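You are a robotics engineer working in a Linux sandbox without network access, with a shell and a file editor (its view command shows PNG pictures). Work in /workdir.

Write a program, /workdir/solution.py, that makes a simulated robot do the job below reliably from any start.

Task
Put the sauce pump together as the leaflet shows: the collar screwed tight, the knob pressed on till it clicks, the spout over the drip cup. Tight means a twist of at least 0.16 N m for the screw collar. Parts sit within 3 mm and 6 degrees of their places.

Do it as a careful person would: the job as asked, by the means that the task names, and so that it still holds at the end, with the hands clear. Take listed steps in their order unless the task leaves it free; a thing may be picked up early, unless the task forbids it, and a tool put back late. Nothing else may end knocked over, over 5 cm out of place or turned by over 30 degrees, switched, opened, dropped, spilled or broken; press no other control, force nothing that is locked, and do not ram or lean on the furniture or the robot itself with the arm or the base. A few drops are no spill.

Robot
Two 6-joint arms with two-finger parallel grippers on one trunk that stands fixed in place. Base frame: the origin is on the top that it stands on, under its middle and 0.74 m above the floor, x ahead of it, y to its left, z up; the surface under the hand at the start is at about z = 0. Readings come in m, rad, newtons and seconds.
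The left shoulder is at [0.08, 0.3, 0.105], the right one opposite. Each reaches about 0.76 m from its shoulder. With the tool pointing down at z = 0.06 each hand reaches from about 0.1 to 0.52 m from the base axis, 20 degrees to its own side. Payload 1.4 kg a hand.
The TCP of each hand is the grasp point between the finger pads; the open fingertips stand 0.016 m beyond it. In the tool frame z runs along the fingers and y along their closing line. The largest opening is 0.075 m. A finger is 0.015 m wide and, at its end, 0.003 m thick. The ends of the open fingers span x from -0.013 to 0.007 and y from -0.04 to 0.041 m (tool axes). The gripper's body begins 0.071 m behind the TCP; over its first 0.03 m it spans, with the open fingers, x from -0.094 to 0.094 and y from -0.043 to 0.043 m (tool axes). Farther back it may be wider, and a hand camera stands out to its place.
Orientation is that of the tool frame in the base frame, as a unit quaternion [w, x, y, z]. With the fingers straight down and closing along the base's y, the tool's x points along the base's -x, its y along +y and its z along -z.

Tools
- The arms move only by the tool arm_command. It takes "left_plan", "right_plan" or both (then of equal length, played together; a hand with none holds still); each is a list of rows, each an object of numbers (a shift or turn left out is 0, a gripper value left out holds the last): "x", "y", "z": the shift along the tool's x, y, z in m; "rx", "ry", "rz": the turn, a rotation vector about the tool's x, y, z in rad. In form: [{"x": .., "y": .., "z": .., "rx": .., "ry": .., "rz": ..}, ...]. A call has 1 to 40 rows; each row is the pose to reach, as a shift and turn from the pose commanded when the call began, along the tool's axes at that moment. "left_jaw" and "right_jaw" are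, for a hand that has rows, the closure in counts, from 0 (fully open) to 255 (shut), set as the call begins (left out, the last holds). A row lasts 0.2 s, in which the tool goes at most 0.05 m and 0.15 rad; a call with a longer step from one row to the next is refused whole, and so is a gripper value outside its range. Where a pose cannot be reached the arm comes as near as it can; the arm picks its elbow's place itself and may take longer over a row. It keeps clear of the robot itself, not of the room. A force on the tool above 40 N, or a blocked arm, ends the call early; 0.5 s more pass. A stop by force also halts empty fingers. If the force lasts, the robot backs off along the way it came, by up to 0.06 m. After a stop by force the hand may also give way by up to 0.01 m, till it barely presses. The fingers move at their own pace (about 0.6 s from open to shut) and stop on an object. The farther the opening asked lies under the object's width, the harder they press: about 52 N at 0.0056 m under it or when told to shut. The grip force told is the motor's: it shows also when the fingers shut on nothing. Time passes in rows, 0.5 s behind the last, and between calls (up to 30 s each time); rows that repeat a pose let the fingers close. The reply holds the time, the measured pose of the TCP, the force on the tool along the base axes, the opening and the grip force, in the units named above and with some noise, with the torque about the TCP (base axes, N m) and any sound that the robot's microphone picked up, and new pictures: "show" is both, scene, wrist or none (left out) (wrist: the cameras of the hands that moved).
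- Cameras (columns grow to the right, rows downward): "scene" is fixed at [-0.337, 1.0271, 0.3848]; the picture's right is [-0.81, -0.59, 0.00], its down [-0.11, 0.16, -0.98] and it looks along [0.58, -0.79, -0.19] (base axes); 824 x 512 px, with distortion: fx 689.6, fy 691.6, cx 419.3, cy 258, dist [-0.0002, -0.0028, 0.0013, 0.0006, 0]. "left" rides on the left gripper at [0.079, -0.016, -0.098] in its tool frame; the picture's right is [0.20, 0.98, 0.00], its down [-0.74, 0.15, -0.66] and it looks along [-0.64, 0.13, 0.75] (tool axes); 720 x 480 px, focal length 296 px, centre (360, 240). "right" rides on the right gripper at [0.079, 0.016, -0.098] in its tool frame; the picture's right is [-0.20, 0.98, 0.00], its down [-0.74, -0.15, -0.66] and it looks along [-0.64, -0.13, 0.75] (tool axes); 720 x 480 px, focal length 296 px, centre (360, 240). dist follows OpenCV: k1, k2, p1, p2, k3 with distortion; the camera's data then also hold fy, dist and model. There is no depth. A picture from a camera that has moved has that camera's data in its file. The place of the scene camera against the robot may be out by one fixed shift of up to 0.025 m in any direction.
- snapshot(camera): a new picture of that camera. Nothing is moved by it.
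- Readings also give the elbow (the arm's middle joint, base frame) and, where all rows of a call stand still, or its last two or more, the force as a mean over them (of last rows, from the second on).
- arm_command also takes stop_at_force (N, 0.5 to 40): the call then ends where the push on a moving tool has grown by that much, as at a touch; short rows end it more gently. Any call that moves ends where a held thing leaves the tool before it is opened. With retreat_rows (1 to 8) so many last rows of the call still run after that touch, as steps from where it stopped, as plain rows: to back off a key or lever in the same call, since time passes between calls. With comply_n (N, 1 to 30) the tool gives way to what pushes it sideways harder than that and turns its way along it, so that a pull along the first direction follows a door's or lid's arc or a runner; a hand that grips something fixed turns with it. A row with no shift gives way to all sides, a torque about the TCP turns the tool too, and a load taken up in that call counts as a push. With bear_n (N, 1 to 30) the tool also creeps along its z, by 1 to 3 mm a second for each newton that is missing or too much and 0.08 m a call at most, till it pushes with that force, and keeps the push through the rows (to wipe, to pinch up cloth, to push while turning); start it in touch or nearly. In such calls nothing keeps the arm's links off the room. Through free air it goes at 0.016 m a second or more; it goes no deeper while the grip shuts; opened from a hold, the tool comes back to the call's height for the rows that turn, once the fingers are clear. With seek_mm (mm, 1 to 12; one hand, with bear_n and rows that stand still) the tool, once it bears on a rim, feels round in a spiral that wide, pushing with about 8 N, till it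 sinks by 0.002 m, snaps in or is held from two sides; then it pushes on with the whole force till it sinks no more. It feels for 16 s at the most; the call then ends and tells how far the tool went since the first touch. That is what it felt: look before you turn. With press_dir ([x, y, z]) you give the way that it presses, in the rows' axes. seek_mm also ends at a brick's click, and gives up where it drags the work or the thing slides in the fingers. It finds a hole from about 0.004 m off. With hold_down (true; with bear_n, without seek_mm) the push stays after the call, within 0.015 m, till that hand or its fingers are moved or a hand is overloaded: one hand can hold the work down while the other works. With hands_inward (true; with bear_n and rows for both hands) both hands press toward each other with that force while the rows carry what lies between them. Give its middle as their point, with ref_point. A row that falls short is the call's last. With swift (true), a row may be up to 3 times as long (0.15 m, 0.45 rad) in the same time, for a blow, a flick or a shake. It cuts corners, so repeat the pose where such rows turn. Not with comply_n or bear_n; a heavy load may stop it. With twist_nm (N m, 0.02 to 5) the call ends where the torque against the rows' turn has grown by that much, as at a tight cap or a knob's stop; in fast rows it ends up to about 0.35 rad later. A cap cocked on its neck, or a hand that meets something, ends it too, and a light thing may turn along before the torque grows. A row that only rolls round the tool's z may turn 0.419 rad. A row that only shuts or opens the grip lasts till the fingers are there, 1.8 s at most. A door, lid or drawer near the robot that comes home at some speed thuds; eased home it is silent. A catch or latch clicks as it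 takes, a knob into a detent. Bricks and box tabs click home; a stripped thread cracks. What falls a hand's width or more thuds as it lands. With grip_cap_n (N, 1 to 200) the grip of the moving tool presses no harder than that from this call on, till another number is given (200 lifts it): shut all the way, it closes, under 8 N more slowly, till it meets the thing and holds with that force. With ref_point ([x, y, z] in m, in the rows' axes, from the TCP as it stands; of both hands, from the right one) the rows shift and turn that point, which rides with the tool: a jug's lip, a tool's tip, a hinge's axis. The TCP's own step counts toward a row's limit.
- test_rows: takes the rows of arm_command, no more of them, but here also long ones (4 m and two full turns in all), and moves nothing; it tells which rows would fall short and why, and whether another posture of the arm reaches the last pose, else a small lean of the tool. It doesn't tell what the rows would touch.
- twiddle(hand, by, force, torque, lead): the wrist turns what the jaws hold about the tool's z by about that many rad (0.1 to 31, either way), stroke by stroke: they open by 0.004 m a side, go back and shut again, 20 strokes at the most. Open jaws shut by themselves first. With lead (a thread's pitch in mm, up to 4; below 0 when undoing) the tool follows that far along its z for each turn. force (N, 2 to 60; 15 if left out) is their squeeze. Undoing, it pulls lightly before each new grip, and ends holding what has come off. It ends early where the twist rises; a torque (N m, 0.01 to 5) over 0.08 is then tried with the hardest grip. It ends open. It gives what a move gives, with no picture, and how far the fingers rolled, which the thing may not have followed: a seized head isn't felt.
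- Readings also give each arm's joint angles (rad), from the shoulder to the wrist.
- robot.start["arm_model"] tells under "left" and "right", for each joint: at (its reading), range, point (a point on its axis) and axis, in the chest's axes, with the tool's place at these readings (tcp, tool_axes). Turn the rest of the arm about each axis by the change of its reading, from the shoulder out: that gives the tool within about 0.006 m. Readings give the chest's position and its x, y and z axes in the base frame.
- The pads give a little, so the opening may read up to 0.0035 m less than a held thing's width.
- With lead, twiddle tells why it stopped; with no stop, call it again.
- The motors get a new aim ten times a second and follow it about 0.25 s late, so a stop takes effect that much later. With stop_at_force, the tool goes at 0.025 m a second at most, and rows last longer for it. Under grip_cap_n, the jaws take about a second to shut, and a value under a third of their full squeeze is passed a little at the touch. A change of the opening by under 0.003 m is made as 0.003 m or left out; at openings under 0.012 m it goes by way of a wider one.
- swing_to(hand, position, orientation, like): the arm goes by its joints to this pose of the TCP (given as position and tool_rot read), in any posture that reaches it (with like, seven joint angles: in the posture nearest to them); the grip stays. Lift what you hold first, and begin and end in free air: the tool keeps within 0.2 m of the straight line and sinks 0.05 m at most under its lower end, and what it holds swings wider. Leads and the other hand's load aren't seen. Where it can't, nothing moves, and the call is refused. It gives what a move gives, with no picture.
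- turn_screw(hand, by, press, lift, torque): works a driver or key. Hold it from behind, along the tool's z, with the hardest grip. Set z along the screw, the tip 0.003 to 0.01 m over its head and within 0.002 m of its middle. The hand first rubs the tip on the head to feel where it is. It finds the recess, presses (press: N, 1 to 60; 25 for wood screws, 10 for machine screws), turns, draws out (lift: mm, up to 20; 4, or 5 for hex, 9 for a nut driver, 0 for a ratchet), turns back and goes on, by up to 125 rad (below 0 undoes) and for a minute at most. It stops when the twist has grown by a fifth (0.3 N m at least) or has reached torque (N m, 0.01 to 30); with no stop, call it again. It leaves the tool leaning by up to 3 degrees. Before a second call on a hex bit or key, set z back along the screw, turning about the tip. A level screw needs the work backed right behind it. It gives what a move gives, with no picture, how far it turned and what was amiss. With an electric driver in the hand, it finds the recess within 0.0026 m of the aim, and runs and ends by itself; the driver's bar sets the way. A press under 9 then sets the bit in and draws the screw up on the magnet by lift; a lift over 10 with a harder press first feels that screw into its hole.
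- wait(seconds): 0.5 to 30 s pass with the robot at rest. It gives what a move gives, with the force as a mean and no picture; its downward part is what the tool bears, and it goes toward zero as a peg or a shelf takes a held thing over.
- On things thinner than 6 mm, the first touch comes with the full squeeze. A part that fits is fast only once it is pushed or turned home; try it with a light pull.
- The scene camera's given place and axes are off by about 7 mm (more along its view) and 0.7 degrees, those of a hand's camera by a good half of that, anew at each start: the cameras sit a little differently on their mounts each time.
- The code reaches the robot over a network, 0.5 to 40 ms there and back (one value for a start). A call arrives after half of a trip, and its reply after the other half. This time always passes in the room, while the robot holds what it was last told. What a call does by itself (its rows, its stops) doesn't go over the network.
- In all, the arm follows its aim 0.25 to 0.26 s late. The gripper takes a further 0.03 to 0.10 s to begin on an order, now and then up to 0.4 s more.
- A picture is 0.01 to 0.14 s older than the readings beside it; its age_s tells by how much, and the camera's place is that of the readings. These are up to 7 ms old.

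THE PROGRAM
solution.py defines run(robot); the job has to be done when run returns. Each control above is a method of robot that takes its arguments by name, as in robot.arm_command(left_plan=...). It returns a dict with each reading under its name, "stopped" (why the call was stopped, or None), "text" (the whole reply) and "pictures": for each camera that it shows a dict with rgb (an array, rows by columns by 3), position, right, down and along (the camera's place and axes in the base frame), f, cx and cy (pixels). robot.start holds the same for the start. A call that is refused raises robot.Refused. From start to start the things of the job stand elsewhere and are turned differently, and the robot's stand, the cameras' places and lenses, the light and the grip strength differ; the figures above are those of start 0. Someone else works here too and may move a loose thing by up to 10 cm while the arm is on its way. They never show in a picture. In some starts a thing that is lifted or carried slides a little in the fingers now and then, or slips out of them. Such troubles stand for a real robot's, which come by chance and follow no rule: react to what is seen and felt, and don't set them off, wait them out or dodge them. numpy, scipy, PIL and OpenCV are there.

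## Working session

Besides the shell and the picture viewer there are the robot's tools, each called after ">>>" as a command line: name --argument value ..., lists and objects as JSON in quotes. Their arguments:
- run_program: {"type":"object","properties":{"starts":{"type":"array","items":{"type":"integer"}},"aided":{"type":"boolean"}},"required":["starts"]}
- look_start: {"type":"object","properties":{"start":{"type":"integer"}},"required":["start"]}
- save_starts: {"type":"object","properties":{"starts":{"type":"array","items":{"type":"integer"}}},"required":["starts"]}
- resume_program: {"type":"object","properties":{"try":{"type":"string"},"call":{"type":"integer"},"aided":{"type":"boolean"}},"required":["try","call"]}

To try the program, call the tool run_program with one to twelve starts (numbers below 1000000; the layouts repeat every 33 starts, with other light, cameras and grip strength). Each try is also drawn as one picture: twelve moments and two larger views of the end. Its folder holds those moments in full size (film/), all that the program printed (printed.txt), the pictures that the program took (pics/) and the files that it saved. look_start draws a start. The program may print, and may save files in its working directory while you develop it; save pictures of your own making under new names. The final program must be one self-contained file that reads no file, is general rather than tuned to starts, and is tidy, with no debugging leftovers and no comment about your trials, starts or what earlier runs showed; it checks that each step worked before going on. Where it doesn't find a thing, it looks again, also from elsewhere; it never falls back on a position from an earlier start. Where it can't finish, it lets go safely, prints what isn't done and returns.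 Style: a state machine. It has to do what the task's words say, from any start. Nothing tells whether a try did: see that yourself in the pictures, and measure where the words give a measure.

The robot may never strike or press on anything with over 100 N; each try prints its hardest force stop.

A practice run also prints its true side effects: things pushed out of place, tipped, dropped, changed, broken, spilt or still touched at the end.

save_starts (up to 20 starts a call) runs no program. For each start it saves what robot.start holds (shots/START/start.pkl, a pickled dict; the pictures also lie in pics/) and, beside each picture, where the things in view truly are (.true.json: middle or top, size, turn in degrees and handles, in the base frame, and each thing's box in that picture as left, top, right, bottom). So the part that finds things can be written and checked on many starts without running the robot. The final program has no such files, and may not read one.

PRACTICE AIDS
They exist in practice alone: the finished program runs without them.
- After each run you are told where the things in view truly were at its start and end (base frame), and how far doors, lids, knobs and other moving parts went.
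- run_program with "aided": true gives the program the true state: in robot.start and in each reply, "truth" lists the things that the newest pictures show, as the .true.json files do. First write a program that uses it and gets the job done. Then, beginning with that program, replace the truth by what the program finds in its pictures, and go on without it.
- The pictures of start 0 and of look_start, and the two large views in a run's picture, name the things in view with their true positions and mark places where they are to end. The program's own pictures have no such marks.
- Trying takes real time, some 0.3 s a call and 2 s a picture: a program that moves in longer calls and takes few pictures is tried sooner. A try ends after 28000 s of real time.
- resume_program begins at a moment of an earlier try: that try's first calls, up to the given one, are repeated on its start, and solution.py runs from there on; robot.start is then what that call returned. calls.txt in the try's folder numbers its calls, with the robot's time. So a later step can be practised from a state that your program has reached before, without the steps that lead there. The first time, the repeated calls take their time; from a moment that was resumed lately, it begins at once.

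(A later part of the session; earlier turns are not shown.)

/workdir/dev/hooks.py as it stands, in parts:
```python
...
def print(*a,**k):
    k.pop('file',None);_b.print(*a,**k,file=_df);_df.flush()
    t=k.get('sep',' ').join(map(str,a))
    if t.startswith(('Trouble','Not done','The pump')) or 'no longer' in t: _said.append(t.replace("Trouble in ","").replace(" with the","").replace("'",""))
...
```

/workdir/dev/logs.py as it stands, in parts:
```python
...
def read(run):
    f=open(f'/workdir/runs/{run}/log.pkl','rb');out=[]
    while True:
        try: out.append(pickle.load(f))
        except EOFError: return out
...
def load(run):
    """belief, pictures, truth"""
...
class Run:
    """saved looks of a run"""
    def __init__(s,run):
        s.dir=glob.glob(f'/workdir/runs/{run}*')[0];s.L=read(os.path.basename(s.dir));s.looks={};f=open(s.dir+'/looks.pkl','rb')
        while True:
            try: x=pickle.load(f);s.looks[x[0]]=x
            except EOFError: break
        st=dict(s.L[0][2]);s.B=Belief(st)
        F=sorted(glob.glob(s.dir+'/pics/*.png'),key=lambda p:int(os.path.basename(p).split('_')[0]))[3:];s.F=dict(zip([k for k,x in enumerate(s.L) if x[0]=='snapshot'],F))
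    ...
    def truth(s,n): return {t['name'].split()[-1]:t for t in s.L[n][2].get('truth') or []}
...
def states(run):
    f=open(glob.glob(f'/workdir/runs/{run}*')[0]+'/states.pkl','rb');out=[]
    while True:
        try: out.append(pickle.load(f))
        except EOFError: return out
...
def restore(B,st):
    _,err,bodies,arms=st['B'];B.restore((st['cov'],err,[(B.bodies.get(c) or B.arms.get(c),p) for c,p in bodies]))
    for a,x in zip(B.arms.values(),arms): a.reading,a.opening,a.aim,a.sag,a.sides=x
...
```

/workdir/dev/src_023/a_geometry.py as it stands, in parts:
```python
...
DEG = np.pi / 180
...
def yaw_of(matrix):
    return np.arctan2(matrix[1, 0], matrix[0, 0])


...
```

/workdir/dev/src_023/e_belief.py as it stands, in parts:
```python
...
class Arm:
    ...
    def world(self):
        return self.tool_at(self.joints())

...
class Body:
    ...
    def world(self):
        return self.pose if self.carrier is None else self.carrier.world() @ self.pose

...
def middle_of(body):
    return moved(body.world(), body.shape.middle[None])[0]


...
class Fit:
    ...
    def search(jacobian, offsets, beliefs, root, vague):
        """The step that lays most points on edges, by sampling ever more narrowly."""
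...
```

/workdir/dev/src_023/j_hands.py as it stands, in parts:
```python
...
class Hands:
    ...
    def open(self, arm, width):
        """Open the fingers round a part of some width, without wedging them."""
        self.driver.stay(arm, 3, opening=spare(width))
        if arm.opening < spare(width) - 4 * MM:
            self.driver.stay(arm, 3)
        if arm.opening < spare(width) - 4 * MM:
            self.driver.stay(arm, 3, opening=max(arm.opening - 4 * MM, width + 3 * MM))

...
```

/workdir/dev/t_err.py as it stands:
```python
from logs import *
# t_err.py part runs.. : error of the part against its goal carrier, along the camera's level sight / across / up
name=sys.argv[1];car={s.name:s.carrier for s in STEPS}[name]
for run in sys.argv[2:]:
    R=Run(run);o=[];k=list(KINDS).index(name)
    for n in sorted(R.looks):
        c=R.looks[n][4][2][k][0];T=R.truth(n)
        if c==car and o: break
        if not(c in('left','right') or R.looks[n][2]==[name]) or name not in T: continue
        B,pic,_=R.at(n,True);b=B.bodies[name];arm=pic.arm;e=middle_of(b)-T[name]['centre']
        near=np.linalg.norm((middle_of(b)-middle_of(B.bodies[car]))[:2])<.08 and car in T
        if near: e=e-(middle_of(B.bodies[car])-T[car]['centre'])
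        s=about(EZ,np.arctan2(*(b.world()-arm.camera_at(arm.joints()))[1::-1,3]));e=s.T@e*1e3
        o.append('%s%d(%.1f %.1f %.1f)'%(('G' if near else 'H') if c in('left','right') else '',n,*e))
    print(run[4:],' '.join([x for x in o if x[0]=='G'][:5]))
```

>>> run_program --starts '[3,25,0,1,2,4,5,6]' --aided true

```text
start 3: the program ran to its end; ended at 1153 s after 737 calls; force stops 0; side effects: none; picture: runs/023_start3/film.png
truly, at the start (base frame, m): pump base middle [0.335, 0.111, 0.019], turned -83.0 degrees; sauce jar middle [0.367, 0.55, 0.05], turned -100.0 degrees; drip cup middle [0.222, 0.369, 0.01], turned -110.0 degrees; pump lid middle [0.343, 0.36, 0.007], turned 5.0 degrees; pump barrel middle [0.105, 0.451, 0.052], turned -161.0 degrees; valve ball middle [0.467, 0.011, 0.008], turned 36.0 degrees; pump spring middle [0.268, -0.196, 0.031], turned 54.0 degrees; pump plunger middle [0.3, -0.051, 0.043], turned -165.0 degrees; portion ring middle [0.119, 0.168, 0.007], turned 18.0 degrees; pump spout middle [0.375, -0.151, 0.077], turned -86.0 degrees; screw collar middle [0.164, -0.11, 0.009], turned 139.0 degrees; pump knob middle [0.435, -0.255, 0.014], turned -2.0 degrees; drying holder middle [0.388, -0.075, 0.029], turned -86.0 degrees; leaflet middle [0.6, 0.126, 0.133], turned -91.0 degrees
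truly, at the end (base frame, m): pump base middle [0.335, 0.111, 0.019], turned -83.0 degrees; sauce jar middle [0.364, 0.115, 0.063], turned -84.0 degrees; drip cup middle [0.27, 0.103, 0.023], turned -84.0 degrees; pump lid middle [0.365, 0.115, 0.112], turned -85.0 degrees; pump barrel middle [0.387, 0.117, 0.085], turned 93.0 degrees; pump plunger middle [0.386, 0.117, 0.143], turned -141.0 degrees; portion ring middle [0.386, 0.117, 0.152], turned 127.0 degrees; pump spout middle [0.305, 0.11, 0.103], turned -85.0 degrees; screw collar middle [0.387, 0.117, 0.136], turned -175.0 degrees; pump knob middle [0.386, 0.117, 0.187], turned 47.0 degrees; drying holder middle [0.386, -0.076, 0.029], turned -88.0 degrees; leaflet middle [0.6, 0.126, 0.133], turned -91.0 degrees
check lid: it does not sit right | The ball no longer sits right. | The collar no longer sits right. | Not done: ball, collar (cpu 85 s, 314 MB, 737 calls)

start 25: the program ran to its end; ended at 1190 s after 764 calls; force stops 0; side effects: none; picture: runs/023_start25/film.png
truly, at the start (base frame, m): pump base middle [0.276, 0.047, 0.019], turned -84.0 degrees; sauce jar middle [0.325, 0.415, 0.05], turned -35.0 degrees; drip cup middle [0.301, -0.105, 0.01], turned 136.0 degrees; pump lid middle [0.242, 0.221, 0.007], turned -83.0 degrees; pump barrel middle [0.304, 0.297, 0.052], turned -91.0 degrees; valve ball middle [0.376, -0.129, 0.016], turned -180.0 degrees; pump spring middle [0.431, -0.032, 0.031], turned 173.0 degrees; portion ring middle [0.114, -0.119, 0.007], turned -97.0 degrees; pump spout middle [0.375, -0.291, 0.077], turned -96.0 degrees; screw collar middle [0.214, -0.11, 0.009], turned -104.0 degrees; drying holder middle [0.4, -0.218, 0.029], turned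 -95.0 degrees; leaflet middle [0.569, 0.086, 0.133], turned -94.0 degrees
truly, at the end (base frame, m): pump base middle [0.276, 0.048, 0.019], turned -84.0 degrees; sauce jar middle [0.305, 0.051, 0.063], turned -85.0 degrees; drip cup middle [0.211, 0.04, 0.023], turned 96.0 degrees; pump lid middle [0.305, 0.051, 0.112], turned -86.0 degrees; pump barrel middle [0.327, 0.052, 0.085], turned -178.0 degrees; pump plunger middle [0.327, 0.052, 0.142], turned -127.0 degrees; portion ring middle [0.327, 0.052, 0.152], turned -47.0 degrees; pump spout middle [0.244, 0.047, 0.103], turned -86.0 degrees; screw collar middle [0.327, 0.052, 0.136], turned -85.0 degrees; pump knob middle [0.327, 0.052, 0.187], turned -118.0 degrees; drying holder middle [0.397, -0.218, 0.029], turned -97.0 degrees; leaflet middle [0.569, 0.086, 0.133], turned -94.0 degrees
approach lid: the lid is not where it was | The pump is put together. (cpu 92 s, 311 MB, 764 calls)

start 0: the program ran to its end; ended at 1221 s after 791 calls; force stops 0; side effects: none; picture: runs/023_start0/film.png
truly, at the start (base frame, m): pump base middle [0.373, 0.062, 0.019], turned 89.0 degrees; sauce jar middle [0.244, 0.39, 0.05], turned 114.0 degrees; drip cup middle [0.136, 0.144, 0.01], turned 177.0 degrees; pump lid middle [0.505, 0.354, 0.007], turned -67.0 degrees; pump barrel middle [0.31, 0.194, 0.052], turned -157.0 degrees; valve ball middle [0.466, 0.178, 0.008], turned 24.0 degrees; pump plunger middle [0.289, -0.184, 0.043], turned -37.0 degrees; portion ring middle [0.445, -0.342, 0.007], turned -112.0 degrees; pump spout middle [0.394, -0.232, 0.077], turned -88.0 degrees; screw collar middle [0.257, -0.35, 0.009], turned 33.0 degrees; pump knob middle [0.127, -0.161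, 0.014], turned -63.0 degrees; drying holder middle [0.41, -0.156, 0.029], turned -88.0 degrees; leaflet middle [0.607, 0.042, 0.133], turned -90.0 degrees
truly, at the end (base frame, m): pump base middle [0.373, 0.062, 0.019], turned 89.0 degrees; sauce jar middle [0.343, 0.063, 0.063], turned 88.0 degrees; drip cup middle [0.439, 0.06, 0.023], turned -91.0 degrees; pump lid middle [0.342, 0.063, 0.112], turned 87.0 degrees; pump barrel middle [0.32, 0.064, 0.085], turned 175.0 degrees; pump plunger middle [0.321, 0.064, 0.142], turned 24.0 degrees; portion ring middle [0.32, 0.064, 0.152], turned -55.0 degrees; pump spout middle [0.403, 0.061, 0.103], turned 87.0 degrees; screw collar middle [0.32, 0.064, 0.136], turned 131.0 degrees; pump knob middle [0.321, 0.064, 0.187], turned 12.0 degrees; drying holder middle [0.406, -0.159, 0.029], turned -91.0 degrees; leaflet middle [0.607, 0.042, 0.133], turned -90.0 degrees
approach cup: the cup is not where it was | grasp knob: out of reach | The pump is put together. (cpu 98 s, 308 MB, 791 calls)

start 1: the program ran to its end; ended at 448 s after 425 calls; force stops 0; side effects: none; picture: runs/023_start1/film.png
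truly, at the start (base frame, m): pump base middle [0.307, 0.014, 0.019], turned -77.0 degrees; sauce jar middle [0.228, 0.427, 0.05], turned -94.0 degrees; drip cup middle [0.094, 0.072, 0.01], turned -162.0 degrees; pump lid middle [0.288, 0.207, 0.007], turned -11.0 degrees; pump barrel middle [0.177, 0.261, 0.052], turned -136.0 degrees; valve ball middle [0.479, -0.014, 0.008], turned -157.0 degrees; pump spring middle [0.158, -0.048, 0.031], turned 2.0 degrees; pump plunger middle [0.139, -0.205, 0.043], turned -85.0 degrees; portion ring middle [0.311, -0.203, 0.007], turned 38.0 degrees; pump spout middle [0.393, -0.265, 0.077], turned -83.0 degrees; screw collar middle [0.381, 0.173, 0.009], turned -146.0 degrees; pump knob middle [0.075, -0.084, 0.014], turned -82.0 degrees; drying holder middle [0.401, -0.188, 0.029], turned -83.0 degrees; leaflet middle [0.599, 0.05, 0.133], turned -90.0 degrees
truly, at the end (base frame, m): pump base middle [0.307, 0.014, 0.019], turned -77.0 degrees; sauce jar middle [0.228, 0.427, 0.05], turned -94.0 degrees; pump lid middle [0.288, 0.207, 0.007], turned -11.0 degrees; pump barrel middle [0.177, 0.261, 0.052], turned -136.0 degrees; valve ball middle [0.479, -0.014, 0.008], turned -157.0 degrees; pump spring middle [0.158, -0.048, 0.031], turned 2.0 degrees; pump plunger middle [0.139, -0.205, 0.043], turned -85.0 degrees; pump spout middle [0.393, -0.265, 0.077], turned -83.0 degrees; screw collar middle [0.381, 0.173, 0.009], turned -146.0 degrees; pump knob middle [0.075, -0.084, 0.014], turned -82.0 degrees; drying holder middle [0.401, -0.188, 0.029], turned -83.0 degrees; leaflet middle [0.599, 0.05, 0.133], turned -90.0 degrees
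carry cup: stopped in row 17 (right hand): the held thing left the tool; the commanded pose is now the measured one | choose cup: no hand can bring it in | Not done: cup, jar, lid, barrel, ball, spring, plunger, collar, ring, knob, spout (cpu 54 s, 284 MB, 425 calls)

start 2: the program ran to its end; ended at 373 s after 350 calls; force stops 0; side effects: none; picture: runs/023_start2/film.png
truly, at the start (base frame, m): pump base middle [0.269, 0.005, 0.019], turned -86.0 degrees; sauce jar middle [0.296, 0.306, 0.05], turned 97.0 degrees; drip cup middle [-0.019, 0.144, 0.01], turned 34.0 degrees; pump lid middle [0.221, 0.148, 0.007], turned -117.0 degrees; pump barrel middle [0.441, 0.378, 0.052], turned -54.0 degrees; pump spring middle [0.409, -0.289, 0.031], turned 6.0 degrees; pump plunger middle [0.26, -0.164, 0.043], turned -127.0 degrees; portion ring middle [0.122, 0.043, 0.007], turned 136.0 degrees; pump spout middle [0.322, -0.257, 0.077], turned -87.0 degrees; screw collar middle [0.164, -0.371, 0.009], turned -64.0 degrees; pump knob middle [0.192, -0.254, 0.014], turned -81.0 degrees; drying holder middle [0.339, -0.18, 0.029], turned -89.0 degrees; leaflet middle [0.534, 0.044, 0.133], turned -87.0 degrees
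truly, at the end (base frame, m): pump base middle [0.269, 0.005, 0.019], turned -86.0 degrees; sauce jar middle [0.296, 0.306, 0.05], turned 97.0 degrees; drip cup middle [-0.019, 0.144, 0.01], turned 34.0 degrees; pump lid middle [0.221, 0.148, 0.007], turned -117.0 degrees; pump barrel middle [0.441, 0.378, 0.052], turned -54.0 degrees; pump spring middle [0.409, -0.289, 0.031], turned 6.0 degrees; pump plunger middle [0.26, -0.164, 0.043], turned -127.0 degrees; portion ring middle [0.122, 0.043, 0.007], turned 136.0 degrees; pump spout middle [0.322, -0.257, 0.077], turned -87.0 degrees; screw collar middle [0.164, -0.371, 0.009], turned -64.0 degrees; pump knob middle [0.192, -0.254, 0.014], turned -81.0 degrees; drying holder middle [0.339, -0.18, 0.029], turned -89.0 degrees
choose cup: no hand can bring it in | Not done: cup, jar, lid, barrel, ball, spring, plunger, collar, ring, knob, spout (cpu 46 s, 284 MB, 350 calls)

start 4: the program ran to its end; ended at 1041 s after 778 calls; force stops 0; side effects: none; picture: runs/023_start4/film.png
truly, at the start (base frame, m): pump base middle [0.245, 0.05, 0.019], turned 68.0 degrees; sauce jar middle [0.427, 0.396, 0.05], turned -84.0 degrees; drip cup middle [0.237, 0.379, 0.01], turned -164.0 degrees; pump lid middle [0.352, 0.247, 0.007], turned -76.0 degrees; pump barrel middle [0.235, 0.247, 0.052], turned 133.0 degrees; valve ball middle [0.147, -0.277, 0.008], turned -123.0 degrees; pump spring middle [0.417, -0.112, 0.031], turned -20.0 degrees; pump plunger middle [0.496, -0.206, 0.043], turned -87.0 degrees; portion ring middle [0.428, -0.281, 0.007], turned 47.0 degrees; pump spout middle [0.327, -0.241, 0.077], turned -54.0 degrees; screw collar middle [0.453, 0.068, 0.009], turned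 -71.0 degrees; pump knob middle [0.422, -0.354, 0.014], turned 148.0 degrees; drying holder middle [0.3, -0.169, 0.029], turned -56.0 degrees; leaflet middle [0.599, 0.059, 0.133], turned -90.0 degrees
truly, at the end (base frame, m): pump base middle [0.245, 0.05, 0.019], turned 68.0 degrees; sauce jar middle [0.217, 0.062, 0.063], turned -112.0 degrees; drip cup middle [0.307, 0.025, 0.023], turned 69.0 degrees; pump lid middle [0.216, 0.061, 0.112], turned 69.0 degrees; pump barrel middle [0.196, 0.069, 0.085], turned 69.0 degrees; pump spring middle [0.197, 0.07, 0.069], turned 35.0 degrees; pump plunger middle [0.397, 0.036, 0.009], turned -81.0 degrees; portion ring middle [0.428, -0.281, 0.007], turned 47.0 degrees; pump spout middle [0.327, -0.241, 0.077], turned -54.0 degrees; screw collar middle [0.453, 0.068, 0.009], turned -71.0 degrees; pump knob middle [0.422, -0.354, 0.014], turned 148.0 degrees; drying holder middle [0.3, -0.169, 0.029], turned -56.0 degrees; leaflet middle [0.6, 0.059, 0.133], turned -90.0 degrees
insert jar: it does not go in | carry plunger: stopped in row 7 (right hand): the held thing left the tool; the commanded pose is now the measured one | choose plunger: no hand can bring it in | Not done: plunger, collar, ring, knob, spout (cpu 103 s, 327 MB, 778 calls)

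start 5: the program ran to its end; ended at 1856 s after 1191 calls; force stops 0; side effects: none; picture: runs/023_start5/film.png
truly, at the start (base frame, m): pump base middle [0.425, -0.154, 0.019], turned -42.0 degrees; sauce jar middle [0.278, 0.157, 0.05], turned 22.0 degrees; drip cup middle [0.22, -0.292, 0.01], turned -72.0 degrees; pump lid middle [0.363, 0.006, 0.007], turned 30.0 degrees; pump barrel middle [0.186, 0.117, 0.052], turned -52.0 degrees; valve ball middle [0.515, -0.384, 0.008], turned -148.0 degrees; pump spring middle [0.522, -0.189, 0.031], turned 143.0 degrees; pump plunger middle [0.319, -0.369, 0.043], turned 51.0 degrees; portion ring middle [0.49, -0.316, 0.007], turned -84.0 degrees; pump spout middle [0.657, -0.385, 0.077], turned -51.0 degrees; screw collar middle [0.282, -0.145, 0.009], turned -161.0 degrees; pump knob middle [0.517, -0.491, 0.014], turned -120.0 degrees; drying holder middle [0.623, -0.316, 0.029], turned -51.0 degrees; leaflet middle [0.644, -0.007, 0.133], turned -44.0 degrees
truly, at the end (base frame, m): pump base middle [0.425, -0.154, 0.019], turned -42.0 degrees; sauce jar middle [0.446, -0.131, 0.063], turned -42.0 degrees; drip cup middle [0.381, -0.202, 0.023], turned -42.0 degrees; pump lid middle [0.447, -0.131, 0.112], turned -42.0 degrees; pump barrel middle [0.462, -0.115, 0.085], turned -134.0 degrees; pump plunger middle [0.461, -0.115, 0.142], turned 83.0 degrees; portion ring middle [0.461, -0.114, 0.152], turned -36.0 degrees; pump spout middle [0.406, -0.176, 0.103], turned -43.0 degrees; screw collar middle [0.462, -0.115, 0.136], turned -170.0 degrees; pump knob middle [0.461, -0.115, 0.187], turned -61.0 degrees; drying holder middle [0.62, -0.315, 0.029], turned -52.0 degrees
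insert cup: it seems to have slid in the fingers | insert cup: it does not go in | insert ring: it does not go in | The pump is put together. (cpu 122 s, 310 MB, 1191 calls)

start 6: the program ran to its end; ended at 1467 s after 1010 calls; force stops 0; side effects: none; picture: runs/023_start6/film.png
truly, at the start (base frame, m): pump base middle [0.354, 0.032, 0.019], turned 104.0 degrees; sauce jar middle [0.281, 0.381, 0.05], turned -31.0 degrees; drip cup middle [0.173, 0.27, 0.01], turned 85.0 degrees; pump lid middle [0.399, 0.221, 0.007], turned 150.0 degrees; pump barrel middle [0.267, 0.183, 0.052], turned 78.0 degrees; pump spring middle [0.332, -0.335, 0.031], turned 174.0 degrees; pump plunger middle [0.194, 0.091, 0.043], turned 109.0 degrees; portion ring middle [0.573, -0.263, 0.007], turned 7.0 degrees; pump spout middle [0.334, -0.266, 0.077], turned -81.0 degrees; screw collar middle [0.181, -0.039, 0.009], turned -174.0 degrees; drying holder middle [0.341, -0.189, 0.029], turned -81.0 degrees; leaflet middle [0.594, 0.071, 0.133], turned -93.0 degrees
truly, at the end (base frame, m): pump base middle [0.354, 0.032, 0.019], turned 104.0 degrees; sauce jar middle [0.325, 0.024, 0.063], turned -76.0 degrees; drip cup middle [0.418, 0.049, 0.023], turned 104.0 degrees; pump lid middle [0.324, 0.024, 0.112], turned 103.0 degrees; pump barrel middle [0.303, 0.019, 0.085], turned 101.0 degrees; pump plunger middle [0.303, 0.02, 0.143], turned 116.0 degrees; portion ring middle [0.303, 0.019, 0.152], turned 63.0 degrees; pump spout middle [0.35, -0.344, 0.009], turned -68.0 degrees; screw collar middle [0.303, 0.019, 0.136], turned -149.0 degrees; pump knob middle [0.303, 0.02, 0.187], turned 106.0 degrees; drying holder middle [0.339, -0.203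, 0.029], turned -84.0 degrees; leaflet middle [0.594, 0.071, 0.133], turned -93.0 degrees
insert cup: it seems to have slid in the fingers | approach lid: the lid is not where it was | carry lid: it seems to have slid in the fingers | carry spring: it seems to have slid in the fingers | lift spout: it seems to have slid in the fingers | grasp spout: the fingers did not shut on it | Not done: spout (cpu 112 s, 307 MB, 1010 calls)
```

```bash
cd /workdir/dev; for s in 1 2; do echo == $s; head -42 ../runs/023_start$s/dbg.txt | cut -c1-150; done; echo; grep -n "spout left\|spout right" -A28 ../runs/023_start6/dbg.txt | cut -c1-170 | head -70
```

```text
== 1
0 #0 begin
6 #4 survey
  missing []
78 #82 resume
78 #82 choose
  cup right cost 0.7 tilt 0 relay False
78 #82 approach
   align [-0.48 -0.84 -0.5 ] 0.3 bas0.53/238 cup0.49/172
116 #88 grasp
   at grip [ 1.04 -1.42 -0.27] [-0.06 -0.03  0.  ] bas0.36/88 lid0.43/341 cup0.46/171
   opening 57.2 of 58.0 27.5
121 #91 lift
   held [-0.37 -0.61  1.16  0.75  0.63 -0.07] cup0.40/146 bas0.41/152 lid0.51/410 hold 0.48/0.50
122 #93 carry
Trouble in 'carry' with the cup: stopped in row 17 (right hand): the held thing left the tool; the commanded pose is now the measured one
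128 #95 take_up
128 #96 back_away
133 #99 resume
133 #99 find_again
154 #117 survey
  missing []
202 #166 resume
202 #166 choose
Trouble in 'choose' with the cup: no hand can bring it in
202 #166 survey
  missing []
280 #244 resume
280 #244 choose
Trouble in 'choose' with the cup: no hand can bring it in
280 #244 survey
  missing []
326 #298 resume
326 #298 choose
Trouble in 'choose' with the cup: no hand can bring it in
326 #298 survey
  missing []
395 #367 resume
395 #367 choose
Trouble in 'choose' with the cup: no hand can bring it in
395 #367 survey
  missing []
443 #421 resume
== 2
0 #0 begin
6 #4 survey
  missing []
81 #82 resume
81 #82 choose
Trouble in 'choose' with the cup: no hand can bring it in
81 #82 survey
  missing []
162 #136 resume
162 #136 choose
Trouble in 'choose' with the cup: no hand can bring it in
162 #136 survey
  missing []
240 #214 resume
240 #214 choose
Trouble in 'choose' with the cup: no hand can bring it in
240 #214 survey
  missing []
291 #268 resume
291 #268 choose
Trouble in 'choose' with the cup: no hand can bring it in
291 #268 survey
  missing []
368 #346 resume
368 #346 choose
Trouble in 'choose' with the cup: no hand can bring it in
368 #346 give_up
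368 #346 finish
Not done: cup, jar, lid, barrel, ball, spring, plunger, collar, ring, knob, spout

401:  spout right cost 5.9 tilt 23 relay True
402-1178 #772 approach
403-   align [-0.9  -0.46  1.15] 0.4 hol0.38/450 spo0.30/178
404-1183 #778 grasp
405-   at grip [ 0.48 -1.33 -0.07] [-0.14  0.12  0.16] hol0.40/475 spo0.27/206
406-   opening 11.9 of 12.0 44.8
407-1187 #781 lift
408-    spo0.15/219 hol0.08/311 hold 0.02/0.13
409-Trouble in 'lift' with the spout: it seems to have slid in the fingers
410-1190 #783 take_up
411-   examined 0.05/0.14 [-2.75  0.56  1.81  1.65  4.36 -1.49]
412-1200 #794 resume
413-1200 #794 carry
414-1204 #797 insert
415-   align [ 1.43 -1.5   0.12] 0.3 spo0.13/221 hol0.36/290 hold 0.10/0.11
416-   align [-0.75 -0.87  0.41] 0.4 spo0.12/229 hol0.34/299 hold 0.11/0.13
417-   align [-0.42  0.99  1.17] 0.4 spo0.15/232 hol0.32/288 hold 0.12/0.13
418-   align [ 0.81 -0.32 -0.87] 0.4 spo0.14/224 hol0.36/289 hold 0.13/0.14
419-   to 51.5: 52.0 [ 0.53 -0.72] [ 0.14  0.05 -0.52] 0.2 N
420-   to 48.0: 49.3 [ 0.5  -1.18] [ 0.14  0.09 -0.52] 0.3 N
421-   to 45.3: 46.7 [-0.04 -1.36] [ 0.15  0.16 -0.69] -0.0 N
422-   seen 47.3 spo0.18/226 hol0.39/329
423-   to 43.3: 44.1 [-0.11 -1.21] [ 0.18 -0.01 -0.64] 0.2 N
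424-   to 40.1: 41.5 [-1.24 -1.29] [ 0.18  0.03 -0.65] 0.1 N
425-   to 4.0: 5.1 [ 0.7  -1.43] [-0.34 -0.33  0.41] -0.2 N
426-   to 1.1: 3.0 [ 2.78 -2.79] [-0.77 -0.68  0.87] -0.5 N
427-   to -1.0: -1.3 [ 2.65 -4.16] [-1.13 -0.72  1.06] -0.1 N
428-1234 #815 release
429-1240 #818 check
--
431:  spout right cost 2.3 tilt 41 relay False
432-1240 #819 approach
433-   align [0.69 1.25 0.02] 0.3 hol0.38/184 spo0.03/198
434-   align [ 2.14 -0.18  0.61] 0.4 hol0.38/182 spo0.03/193
435-   align [-1.4   0.33 -0.72] 0.2 hol0.35/193 spo0.02/193
436-1257 #832 grasp
437-   at grip [-0.84 -0.2  -0.91] [-0.03 -0.29  0.07] hol0.34/209 spo0.03/199
438-   opening 0.0 of 12.0 44.4
439-Trouble in 'grasp' with the spout: the fingers did not shut on it
440-1261 #835 back_away
441-1265 #837 resume
442-1265 #837 choose
443:  spout right cost 3.0 tilt 47 relay False
444-1265 #837 approach
445-   align [ 1.16 -0.33  0.82] 0.5 hol0.33/171 spo0.02/213
446-   align [-0.41 -0.27 -1.1 ] 0.4 hol0.34/173 spo0.01/218
447-1272 #845 grasp
448-   at grip [ 0.7   1.46 -0.19] [ 0.13  0.01 -0.03] hol0.35/224 spo0.06/233
449-   opening 0.0 of 12.0 42.5
450-Trouble in 'grasp' with the spout: the fingers did not shut on it
451-1276 #848 back_away
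452-1280 #850 resume
453-1280 #850 choose
454:  spout right cost 2.3 tilt 42 relay False
455-1280 #850 approach
456-   align [ 0.07  1.17 -2.25] 0.7 hol0.37/186 spo0.02/197
457-   align [0.67 0.32 0.86] 0.2 hol0.40/184 spo0.02/192
458-1287 #858 grasp
459-   at grip [-0.01  1.19  0.49] [ 0.07 -0.14  0.08] hol0.39/199 spo0.05/198
460-   opening 0.0 of 12.0 41.9
461-Trouble in 'grasp' with the spout: the fingers did not shut on it
462-1292 #861 back_away
463-1295 #863 resume
464-1295 #863 choose
465:  spout right cost 3.0 tilt 47 relay False
466-1295 #863 approach
467-   align [-0.82  0.49  1.26] 0.3 hol0.32/172 spo0.01/211
468-1300 #869 grasp
469-   at grip [ 0.72  1.86 -0.98] [ 0.01 -0.21  0.1 ] hol0.39/217 spo0.01/229
470-   at grip [ 0.92 -1.59 -0.63] [-0.32  0.5  -0.41] hol0.39/233 spo0.03/215
```

View /workdir/runs/023_start1/film.png

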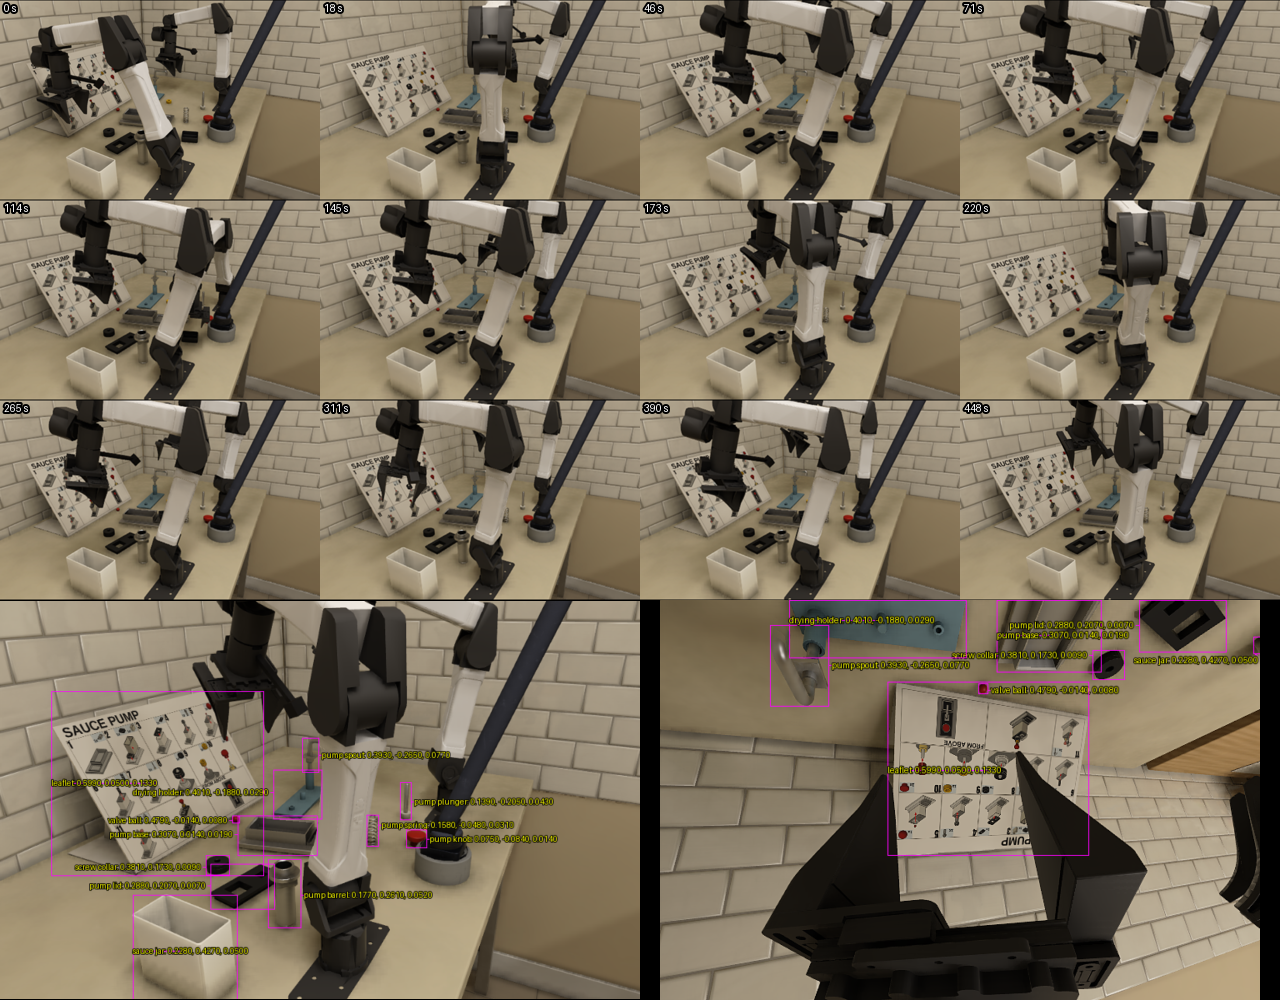

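```bash
cd /workdir/dev; export OMP_NUM_THREADS=1; for s in 3 25 0 1 2 4 5 6; do stat -c '%y' ../runs/023_start$s/calls.txt ../runs/023_start$s/pics/000_left.png | cut -c12-19 | tr '\n' ' '; echo; done; cat > x.py <<'EOF'
from logs import *
def trace(run,name):
    R=Run(run);last=None
    for n in range(len(R.L)):
        t=R.truth(n).get(name)
        if t and (last is None or np.abs(np.array(t['centre'])-last).max()>.004): last=np.array(t['centre']);print(' ',n,t['centre'],t['yaw'],t['tilt'],t['foot_top_z'])
    st=states(run)[-1];restore(R.B,st);b=R.B.bodies[name];print(' belief',middle_of(b),b.world()[:3,2],yaw_of(b.world())/DEG)
for a in sys.argv[1:]: print(a);trace(*a.split(':'))
EOF
cp x.py t_trace.py; python t_trace.py 023_start1:cup 023_start2:cup 023_start4:plunger 023_start6:spout; python - <<'EOF'
import pickle,numpy as np
L=pickle.load(open('/workdir/dev/layouts.pkl','rb'));print(type(L),len(L));k=list(L)[0];print(k,str(L[k])[:300])
EOF
```

```text
00:00:00 00:00:00 
00:00:00 00:00:00 
00:00:00 00:00:00 
00:00:00 00:00:00 
00:00:00 00:00:00 
00:00:00 00:00:00 
00:00:00 00:00:00 
00:00:00 00:00:00 
023_start1:cup
  0 [0.094, 0.072, 0.01] -162.0 0 [0.0, 0.02]
  92 [0.092, 0.072, 0.028] -163.0 0 [0.018, 0.038]
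  95 [0.235, -0.013, 0.029] 127.0 0 [0.019, 0.039]
 belief [ 0.07 -0.24  0.01] [ 0. -0.  1.] 0.35746459005039466
023_start2:cup
  0 [0.301, -0.105, 0.01] 136.0 0 [0.0, 0.02]
  92 [0.298, -0.105, 0.027] 135.0 1 [0.016, 0.037]
  97 [0.213, 0.045, 0.084] 96.0 1 [0.073, 0.095]
  100 [0.207, 0.041, 0.031] 96.0 0 [0.021, 0.041]
  102 [0.212, 0.04, 0.033] 96.0 1 [0.023, 0.044]
  106 [0.211, 0.041, 0.028] 96.0 0 [0.017, 0.038]
  107 [0.211, 0.04, 0.023] 96.0 0 [0.013, 0.033]
 belief [0.21 0.04 0.02] [0. 0. 1.] -83.6247974395812
023_start4:plunger
  0 [0.496, -0.206, 0.043] -87.0 0 [0.0, 0.085]
  476 [0.496, -0.205, 0.06] -86.0 0 [0.018, 0.103]
  479 [0.412, -0.012, 0.009] -49.0 96 [-0.008, 0.026]
  480 [0.397, 0.036, 0.009] -81.0 96 [-0.011, 0.029]
 belief [0.4  0.04 0.01] [ 0.97  0.21 -0.1 ] -77.89877058578304
023_start6:spout
  0 [0.334, -0.266, 0.077] -81.0 2 [0.006, 0.149]
  782 [0.332, -0.271, 0.139] -84.0 9 [0.067, 0.211]
  785 [0.332, -0.271, 0.169] -84.0 9 [0.098, 0.241]
  787 [0.351, -0.204, 0.173] -73.0 5 [0.1, 0.247]
  790 [0.363, -0.33, 0.167] -96.0 5 [0.093, 0.241]
  793 [0.182, -0.128, 0.168] -36.0 2 [0.098, 0.239]
  796 [0.381, -0.308, 0.17] 6.0 16 [0.096, 0.244]
  799 [0.374, -0.299, 0.136] 4.0 9 [0.064, 0.208]
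  807 [0.374, -0.298, 0.131] 3.0 9 [0.059, 0.204]
  809 [0.374, -0.298, 0.127] 3.0 9 [0.054, 0.199]
  811 [0.373, -0.298, 0.123] 3.0 9 [0.051, 0.196]
  813 [0.374, -0.299, 0.085] 4.0 9 [0.013, 0.157]
  815 [0.376, -0.3, 0.079] 5.0 10 [0.008, 0.151]
  817 [0.35, -0.344, 0.009] -68.0 82 [-0.025, 0.043]
 belief [ 0.36 -0.3   0.08] [0.01 0.01 1.  ] 5.729332772305767
<class 'dict'> 32
0 {'base': {'name': 'pump base', 'centre': [0.373, 0.062, 0.019], 'size': [0.11, 0.21, 0.037], 'yaw': 89.0, 'tilt': 0, 'foot_top_z': [0.0, 0.037]}, 'jar': {'name': 'sauce jar', 'centre': [0.244, 0.39, 0.05], 'size': [0.058, 0.12, 0.1], 'yaw': 114.0, 'tilt': 0, 'foot_top_z': [0.0, 0.1]}, 'cup': {'name'
```

```bash
cd /workdir/runs; stat -c '%y %n' 023_start*/dbg.txt 023_start3 023_start5 022_start3/dbg.txt 022_start3 021_start3 020_start3 ../dev/src_023 ../dev/src_022 ../dev/t_key.py ../dev/t_err.py| cut -c12-19,36-; cd ../dev; sed -i "s|s.dir=glob.glob(f'/workdir/runs/{run}\*')\[0\]|s.dir=f'/workdir/runs/{run}'|; s|glob.glob(f'/workdir/runs/{run}\*')\[0\]+'/states.pkl'|f'/workdir/runs/{run}/states.pkl'|" logs.py; cat > x.py <<'EOF'
from logs import *
for d in sorted(glob.glob('/workdir/runs/0[12]*/dbg.txt')):
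    run=d.split('/')[-2];txt=open(d).read()
    if 'left the tool' not in txt and 'slipped out' not in txt: continue
    L=read(run)
    for n,(name,kw,r) in enumerate(L):
        if 'left the tool' in str(r.get('stopped')):
            side='left' if 'left hand' in r['stopped'] else 'right'
            k=max(j for j in range(n) if L[j][1].get(side+'_jaw')==255)
            print(run,n,'t since grip %.1f'%(r['clock']-L[k][2]['clock']),'calls',n-k,'clock %.0f'%r['clock'],'open %.0f'%(1e3*L[k][2][side+'_opening']),'from',np.round(L[k][2][side+'_position'],2),'at',np.round(r[side+'_position'],2),r.get('heard'))
EOF
python x.py; python - <<'EOF'
import pickle,numpy as np
L=pickle.load(open('/workdir/dev/layouts.pkl','rb'))
for n in L[0]:
    P=np.array([l[n]['centre'] for l in L.values() if n in l]);print(n,len(P),P.min(0),P.max(0))
EOF
```

```text
04:34:16 023_start0/dbg.txt
04:02:52 023_start1/dbg.txt
04:00:46 023_start2/dbg.txt
04:36:39 023_start25/dbg.txt
04:33:37 023_start3/dbg.txt
04:17:08 023_start4/dbg.txt
04:57:02 023_start5/dbg.txt
04:41:24 023_start6/dbg.txt
04:34:12 023_start3
04:57:54 023_start5
02:12:26 022_start3/dbg.txt
02:12:57 022_start3
01:36:55 021_start3
01:10:27 020_start3
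03:51:02 ../dev/src_023
02:54:48 ../dev/src_022
02:57:21 ../dev/t_key.py
03:06:59 ../dev/t_err.py
022_start10 534 t since grip 257.4 calls 141 clock 858 open 46 from [0.25 0.24 0.1 ] at [ 0.07 -0.06  0.27] thud
022_start8 714 t since grip 242.8 calls 145 clock 1135 open 47 from [0.26 0.24 0.1 ] at [0.41 0.19 0.17] None
022_start8 755 t since grip 11.2 calls 9 clock 1184 open 46 from [0.4  0.19 0.1 ] at [0.21 0.09 0.28] thud
023_start1 95 t since grip 6.7 calls 4 clock 128 open 57 from [0.1  0.07 0.03] at [ 0.25 -0.    0.1 ] None
023_start4 479 t since grip 4.5 calls 4 clock 732 open 9 from [ 0.5  -0.21  0.04] at [ 0.43 -0.07  0.19] thud
base 32 [ 0.217 -0.3    0.019] [0.425 0.278 0.019]
jar 32 [ 0.208 -0.179  0.05 ] [0.533 0.6   0.05 ]
cup 32 [-0.019 -0.292  0.01 ] [0.398 0.579 0.01 ]
lid 32 [ 0.068 -0.153  0.007] [0.505 0.459 0.007]
barrel 31 [ 0.043 -0.169  0.052] [0.509 0.564 0.052]
ball 28 [ 0.113 -0.546  0.008] [0.515 0.286 0.016]
plunger 31 [ 0.104 -0.567  0.043] [0.519 0.352 0.043]
ring 29 [ 0.101 -0.594  0.007] [0.573 0.174 0.007]
spout 32 [ 0.292 -0.611  0.077] [ 0.657 -0.059  0.077]
collar 30 [ 0.064 -0.585  0.009] [0.453 0.331 0.009]
knob 30 [ 0.075 -0.679  0.014] [0.53  0.097 0.014]
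holder 32 [ 0.3   -0.535  0.029] [0.623 0.014 0.029]
leaflet 31 [ 0.522 -0.361  0.133] [0.644 0.203 0.133]
spring 31 [ 0.124 -0.617  0.011] [0.522 0.282 0.039]
```

```bash
cd /workdir/dev; export OMP_NUM_THREADS=1; cat t_plan.py t_fall.py t_why.py; (python t_plan.py $(seq 0 15) > /tmp/p1.txt & python t_plan.py $(seq 16 31) > /tmp/p2.txt; wait); cat /tmp/p1.txt /tmp/p2.txt | python -c "
import sys,re
for l in sys.stdin:
    w=l.split();print(w[0],[ (a,b) for a,b in re.findall(r'(\w{3}) (\S+)',l[5:]) if 'NONE' in b or (re.search(r'\d+\.\d',b) and float(re.search(r'\d+\.\d',b).group())>3.5)],end='; ')"
```

```text
from logs import *
A=pickle.load(open('layouts.pkl','rb'))
def setup(s):
    T=A[s];B=Belief(pickle.load(open(f'/workdir/shots/{s}/start.pkl','rb')))
    for n,b in B.bodies.items():
        if n in T:
            p=truth_pose(n,T)
            if p is None: p=upright(*T[n]['centre'][:2],0,T[n]['yaw']*DEG)@b.kind.rests[1]
            B.put(b,None,p,spread(1,1))
    R=Room(B);R.open_up();return B,R,Planner(B,R)
if __name__=='__main__':
  for s in map(int,sys.argv[1:]):
    B,R,P=setup(s);out=[];t=time.time()
    if not B.bodies['base'].known(): continue
    for st in STEPS:
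        b=B.bodies[st.name]
        if b.known() and (st.name!='spout' or B.bodies['holder'].known()):
            pl=sorted(P.plans(st),key=lambda p:p.cost)
            if pl:
                p=pl[0];tilt=np.arctan2(-p.grip[2,0],-p.grip[2,2])/DEG
                out.append('%s %s%.1f/%d%s'%(st.name[:3],p.arm.side[0],p.cost,tilt,'*' if p.relay is not None else ''))
            else: out.append(st.name[:3]+' NONE')
        B.put(b,B.bodies[st.carrier],st.seat,spread(1,1))
        if st.rest:
            pl=sorted(P.fastenings(st),key=lambda p:p.cost)
            if pl: p=pl[0];out.append('[%s%.1f/%d]'%(p.arm.side[0],p.cost,np.arctan2(-p.grip[2,0],-p.grip[2,2])/DEG))
            else: out.append('[NONE]')
    print(s,'%ds'%(time.time()-t),' '.join(out),flush=True)
from t_plan import *
rng=np.random.default_rng(1)
for s in map(int,sys.argv[1:]):
    B,R,P=setup(s);out=[];t=time.time()
    if not B.bodies['base'].known(): continue
    for st in STEPS:
        b=B.bodies[st.name]
        if b.known() and len(b.kind.rests)>1 and (st.name!='spout' or B.bodies['holder'].known()):
            at=b.world()[:2,3]
            for k in range(50):
                p=upright(*(at+rng.normal(size=2)*.05),0,rng.uniform(0,6.3))@b.kind.rests[rng.integers(1,len(b.kind.rests))]
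                pts=moved(p,b.shape.points[::10])
                if min(o.shape.distance(moved(inverse(o.world()),pts)).min() for o in B.known() if o is not b)>.005: break
            B.put(b,None,p,spread(1,1));pl=sorted(P.plans(st),key=lambda p:p.cost)
            if pl:
                p=pl[0];tilt=np.arctan2(-p.grip[2,0],-p.grip[2,2])/DEG
                out.append('%s %s%.1f/%d%s'%(st.name[:3],p.arm.side[0],p.cost,tilt,'*' if p.relay is not None else ''))
            else: out.append(st.name[:3]+' NONE')
        B.put(b,B.bodies[st.carrier],st.seat,spread(1,1))
    print(s,'%ds'%(time.time()-t),' '.join(out),flush=True)
from t_plan import *
for s,name in [(6,'cup'),(9,'cup'),(22,'cup'),(9,'ball'),(11,'ball'),(24,'ball')]:
    B,R,P=setup(s)
    for st in STEPS:
        b=B.bodies[st.name]
        if st.name==name: break
        B.put(b,B.bodies[st.carrier],st.seat,spread(1,1))
    c=b.world()[:3,3]
    print(s,name,A[s][name]['centre'],A[s][name]['yaw'],[(o.name,int(1e3*o.shape.distance(moved(inverse(o.world()),c[None]))[0])) for o in B.known() if o is not b and o.shape.distance(moved(inverse(o.world()),c[None]))[0]<.1])
    for arm in B.arms.values():
        k=np.isfinite(P.fitting(arm,st));g,w=st.grips[k],st.widths[k]
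        r=P.resting(arm,st,g,w,b.world(),False);e=P.resting(arm,st,g,w,b.world());p=P.seating(arm,st,g,w)
        i,j=np.nonzero(np.isfinite(r));msg=''
        if len(i):
            q=arm.joints_for((b.world()@st.twins)[j]@g[i]);cl=R.clearances(arm,q,spare(w[0]),None,[B.bodies['holder']],[b],True);ok=cl[0]>MM
            msg='best far %.1f (close ok %d)'%(1e3*cl[1][ok].max() if ok.any() else -99,ok.sum())
        print('   ',arm.side,k.sum(),'ik',np.isfinite(r).sum(),'clear',np.isfinite(e).sum(),'seat',np.isfinite(p).sum(),msg)
0 [('lid', 'l4.7/7*'), ('spr', 'l3.8/-45'), ('spo', 'r6.9/29*')]; 1 []; 2 []; 3 []; 4 [('lid', 'l4.6/0*')]; 5 [('lid', 'l4.4/7*')]; 6 [('cup', 'NONE'), ('spo', 'r5.9/14*')]; 7 []; 8 [('lid', 'l3.7/7')]; 9 [('cup', 'r3.6/-29'), ('bal', 'r4.6/-22')]; 10 [('lid', 'l4.6/0*'), ('spo', 'r6.2/14*')]; 11 []; 12 [('spo', 'r3.6/30')]; 13 [('col', 'r3.6/45')]; 14 []; 15 [('rin', 'r5.0/0*')]; 16 []; 17 []; 18 []; 19 []; 20 []; 21 []; 22 [('cup', 'r3.9/22'), ('spr', 'r3.7/-45'), ('spo', 'r5.7/0*')]; 23 [('lid', 'l4.5/-22'), ('spo', 'r5.4/14*')]; 24 [('bal', 'r5.7/-7*')]; 25 []; 26 []; 27 [('lid', 'l4.6/0*'), ('col', 'r4.1/0*'), ('rin', 'r5.2/0*')]; 28 [('spo', 'r5.2/14*')]; 29 [('lid', 'l4.6/0*')]; 30 [('lid', 'l4.2/0*')]; 31 [('lid', 'l4.5/0*'), ('col', 'r5.0/-22*')]; 
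```

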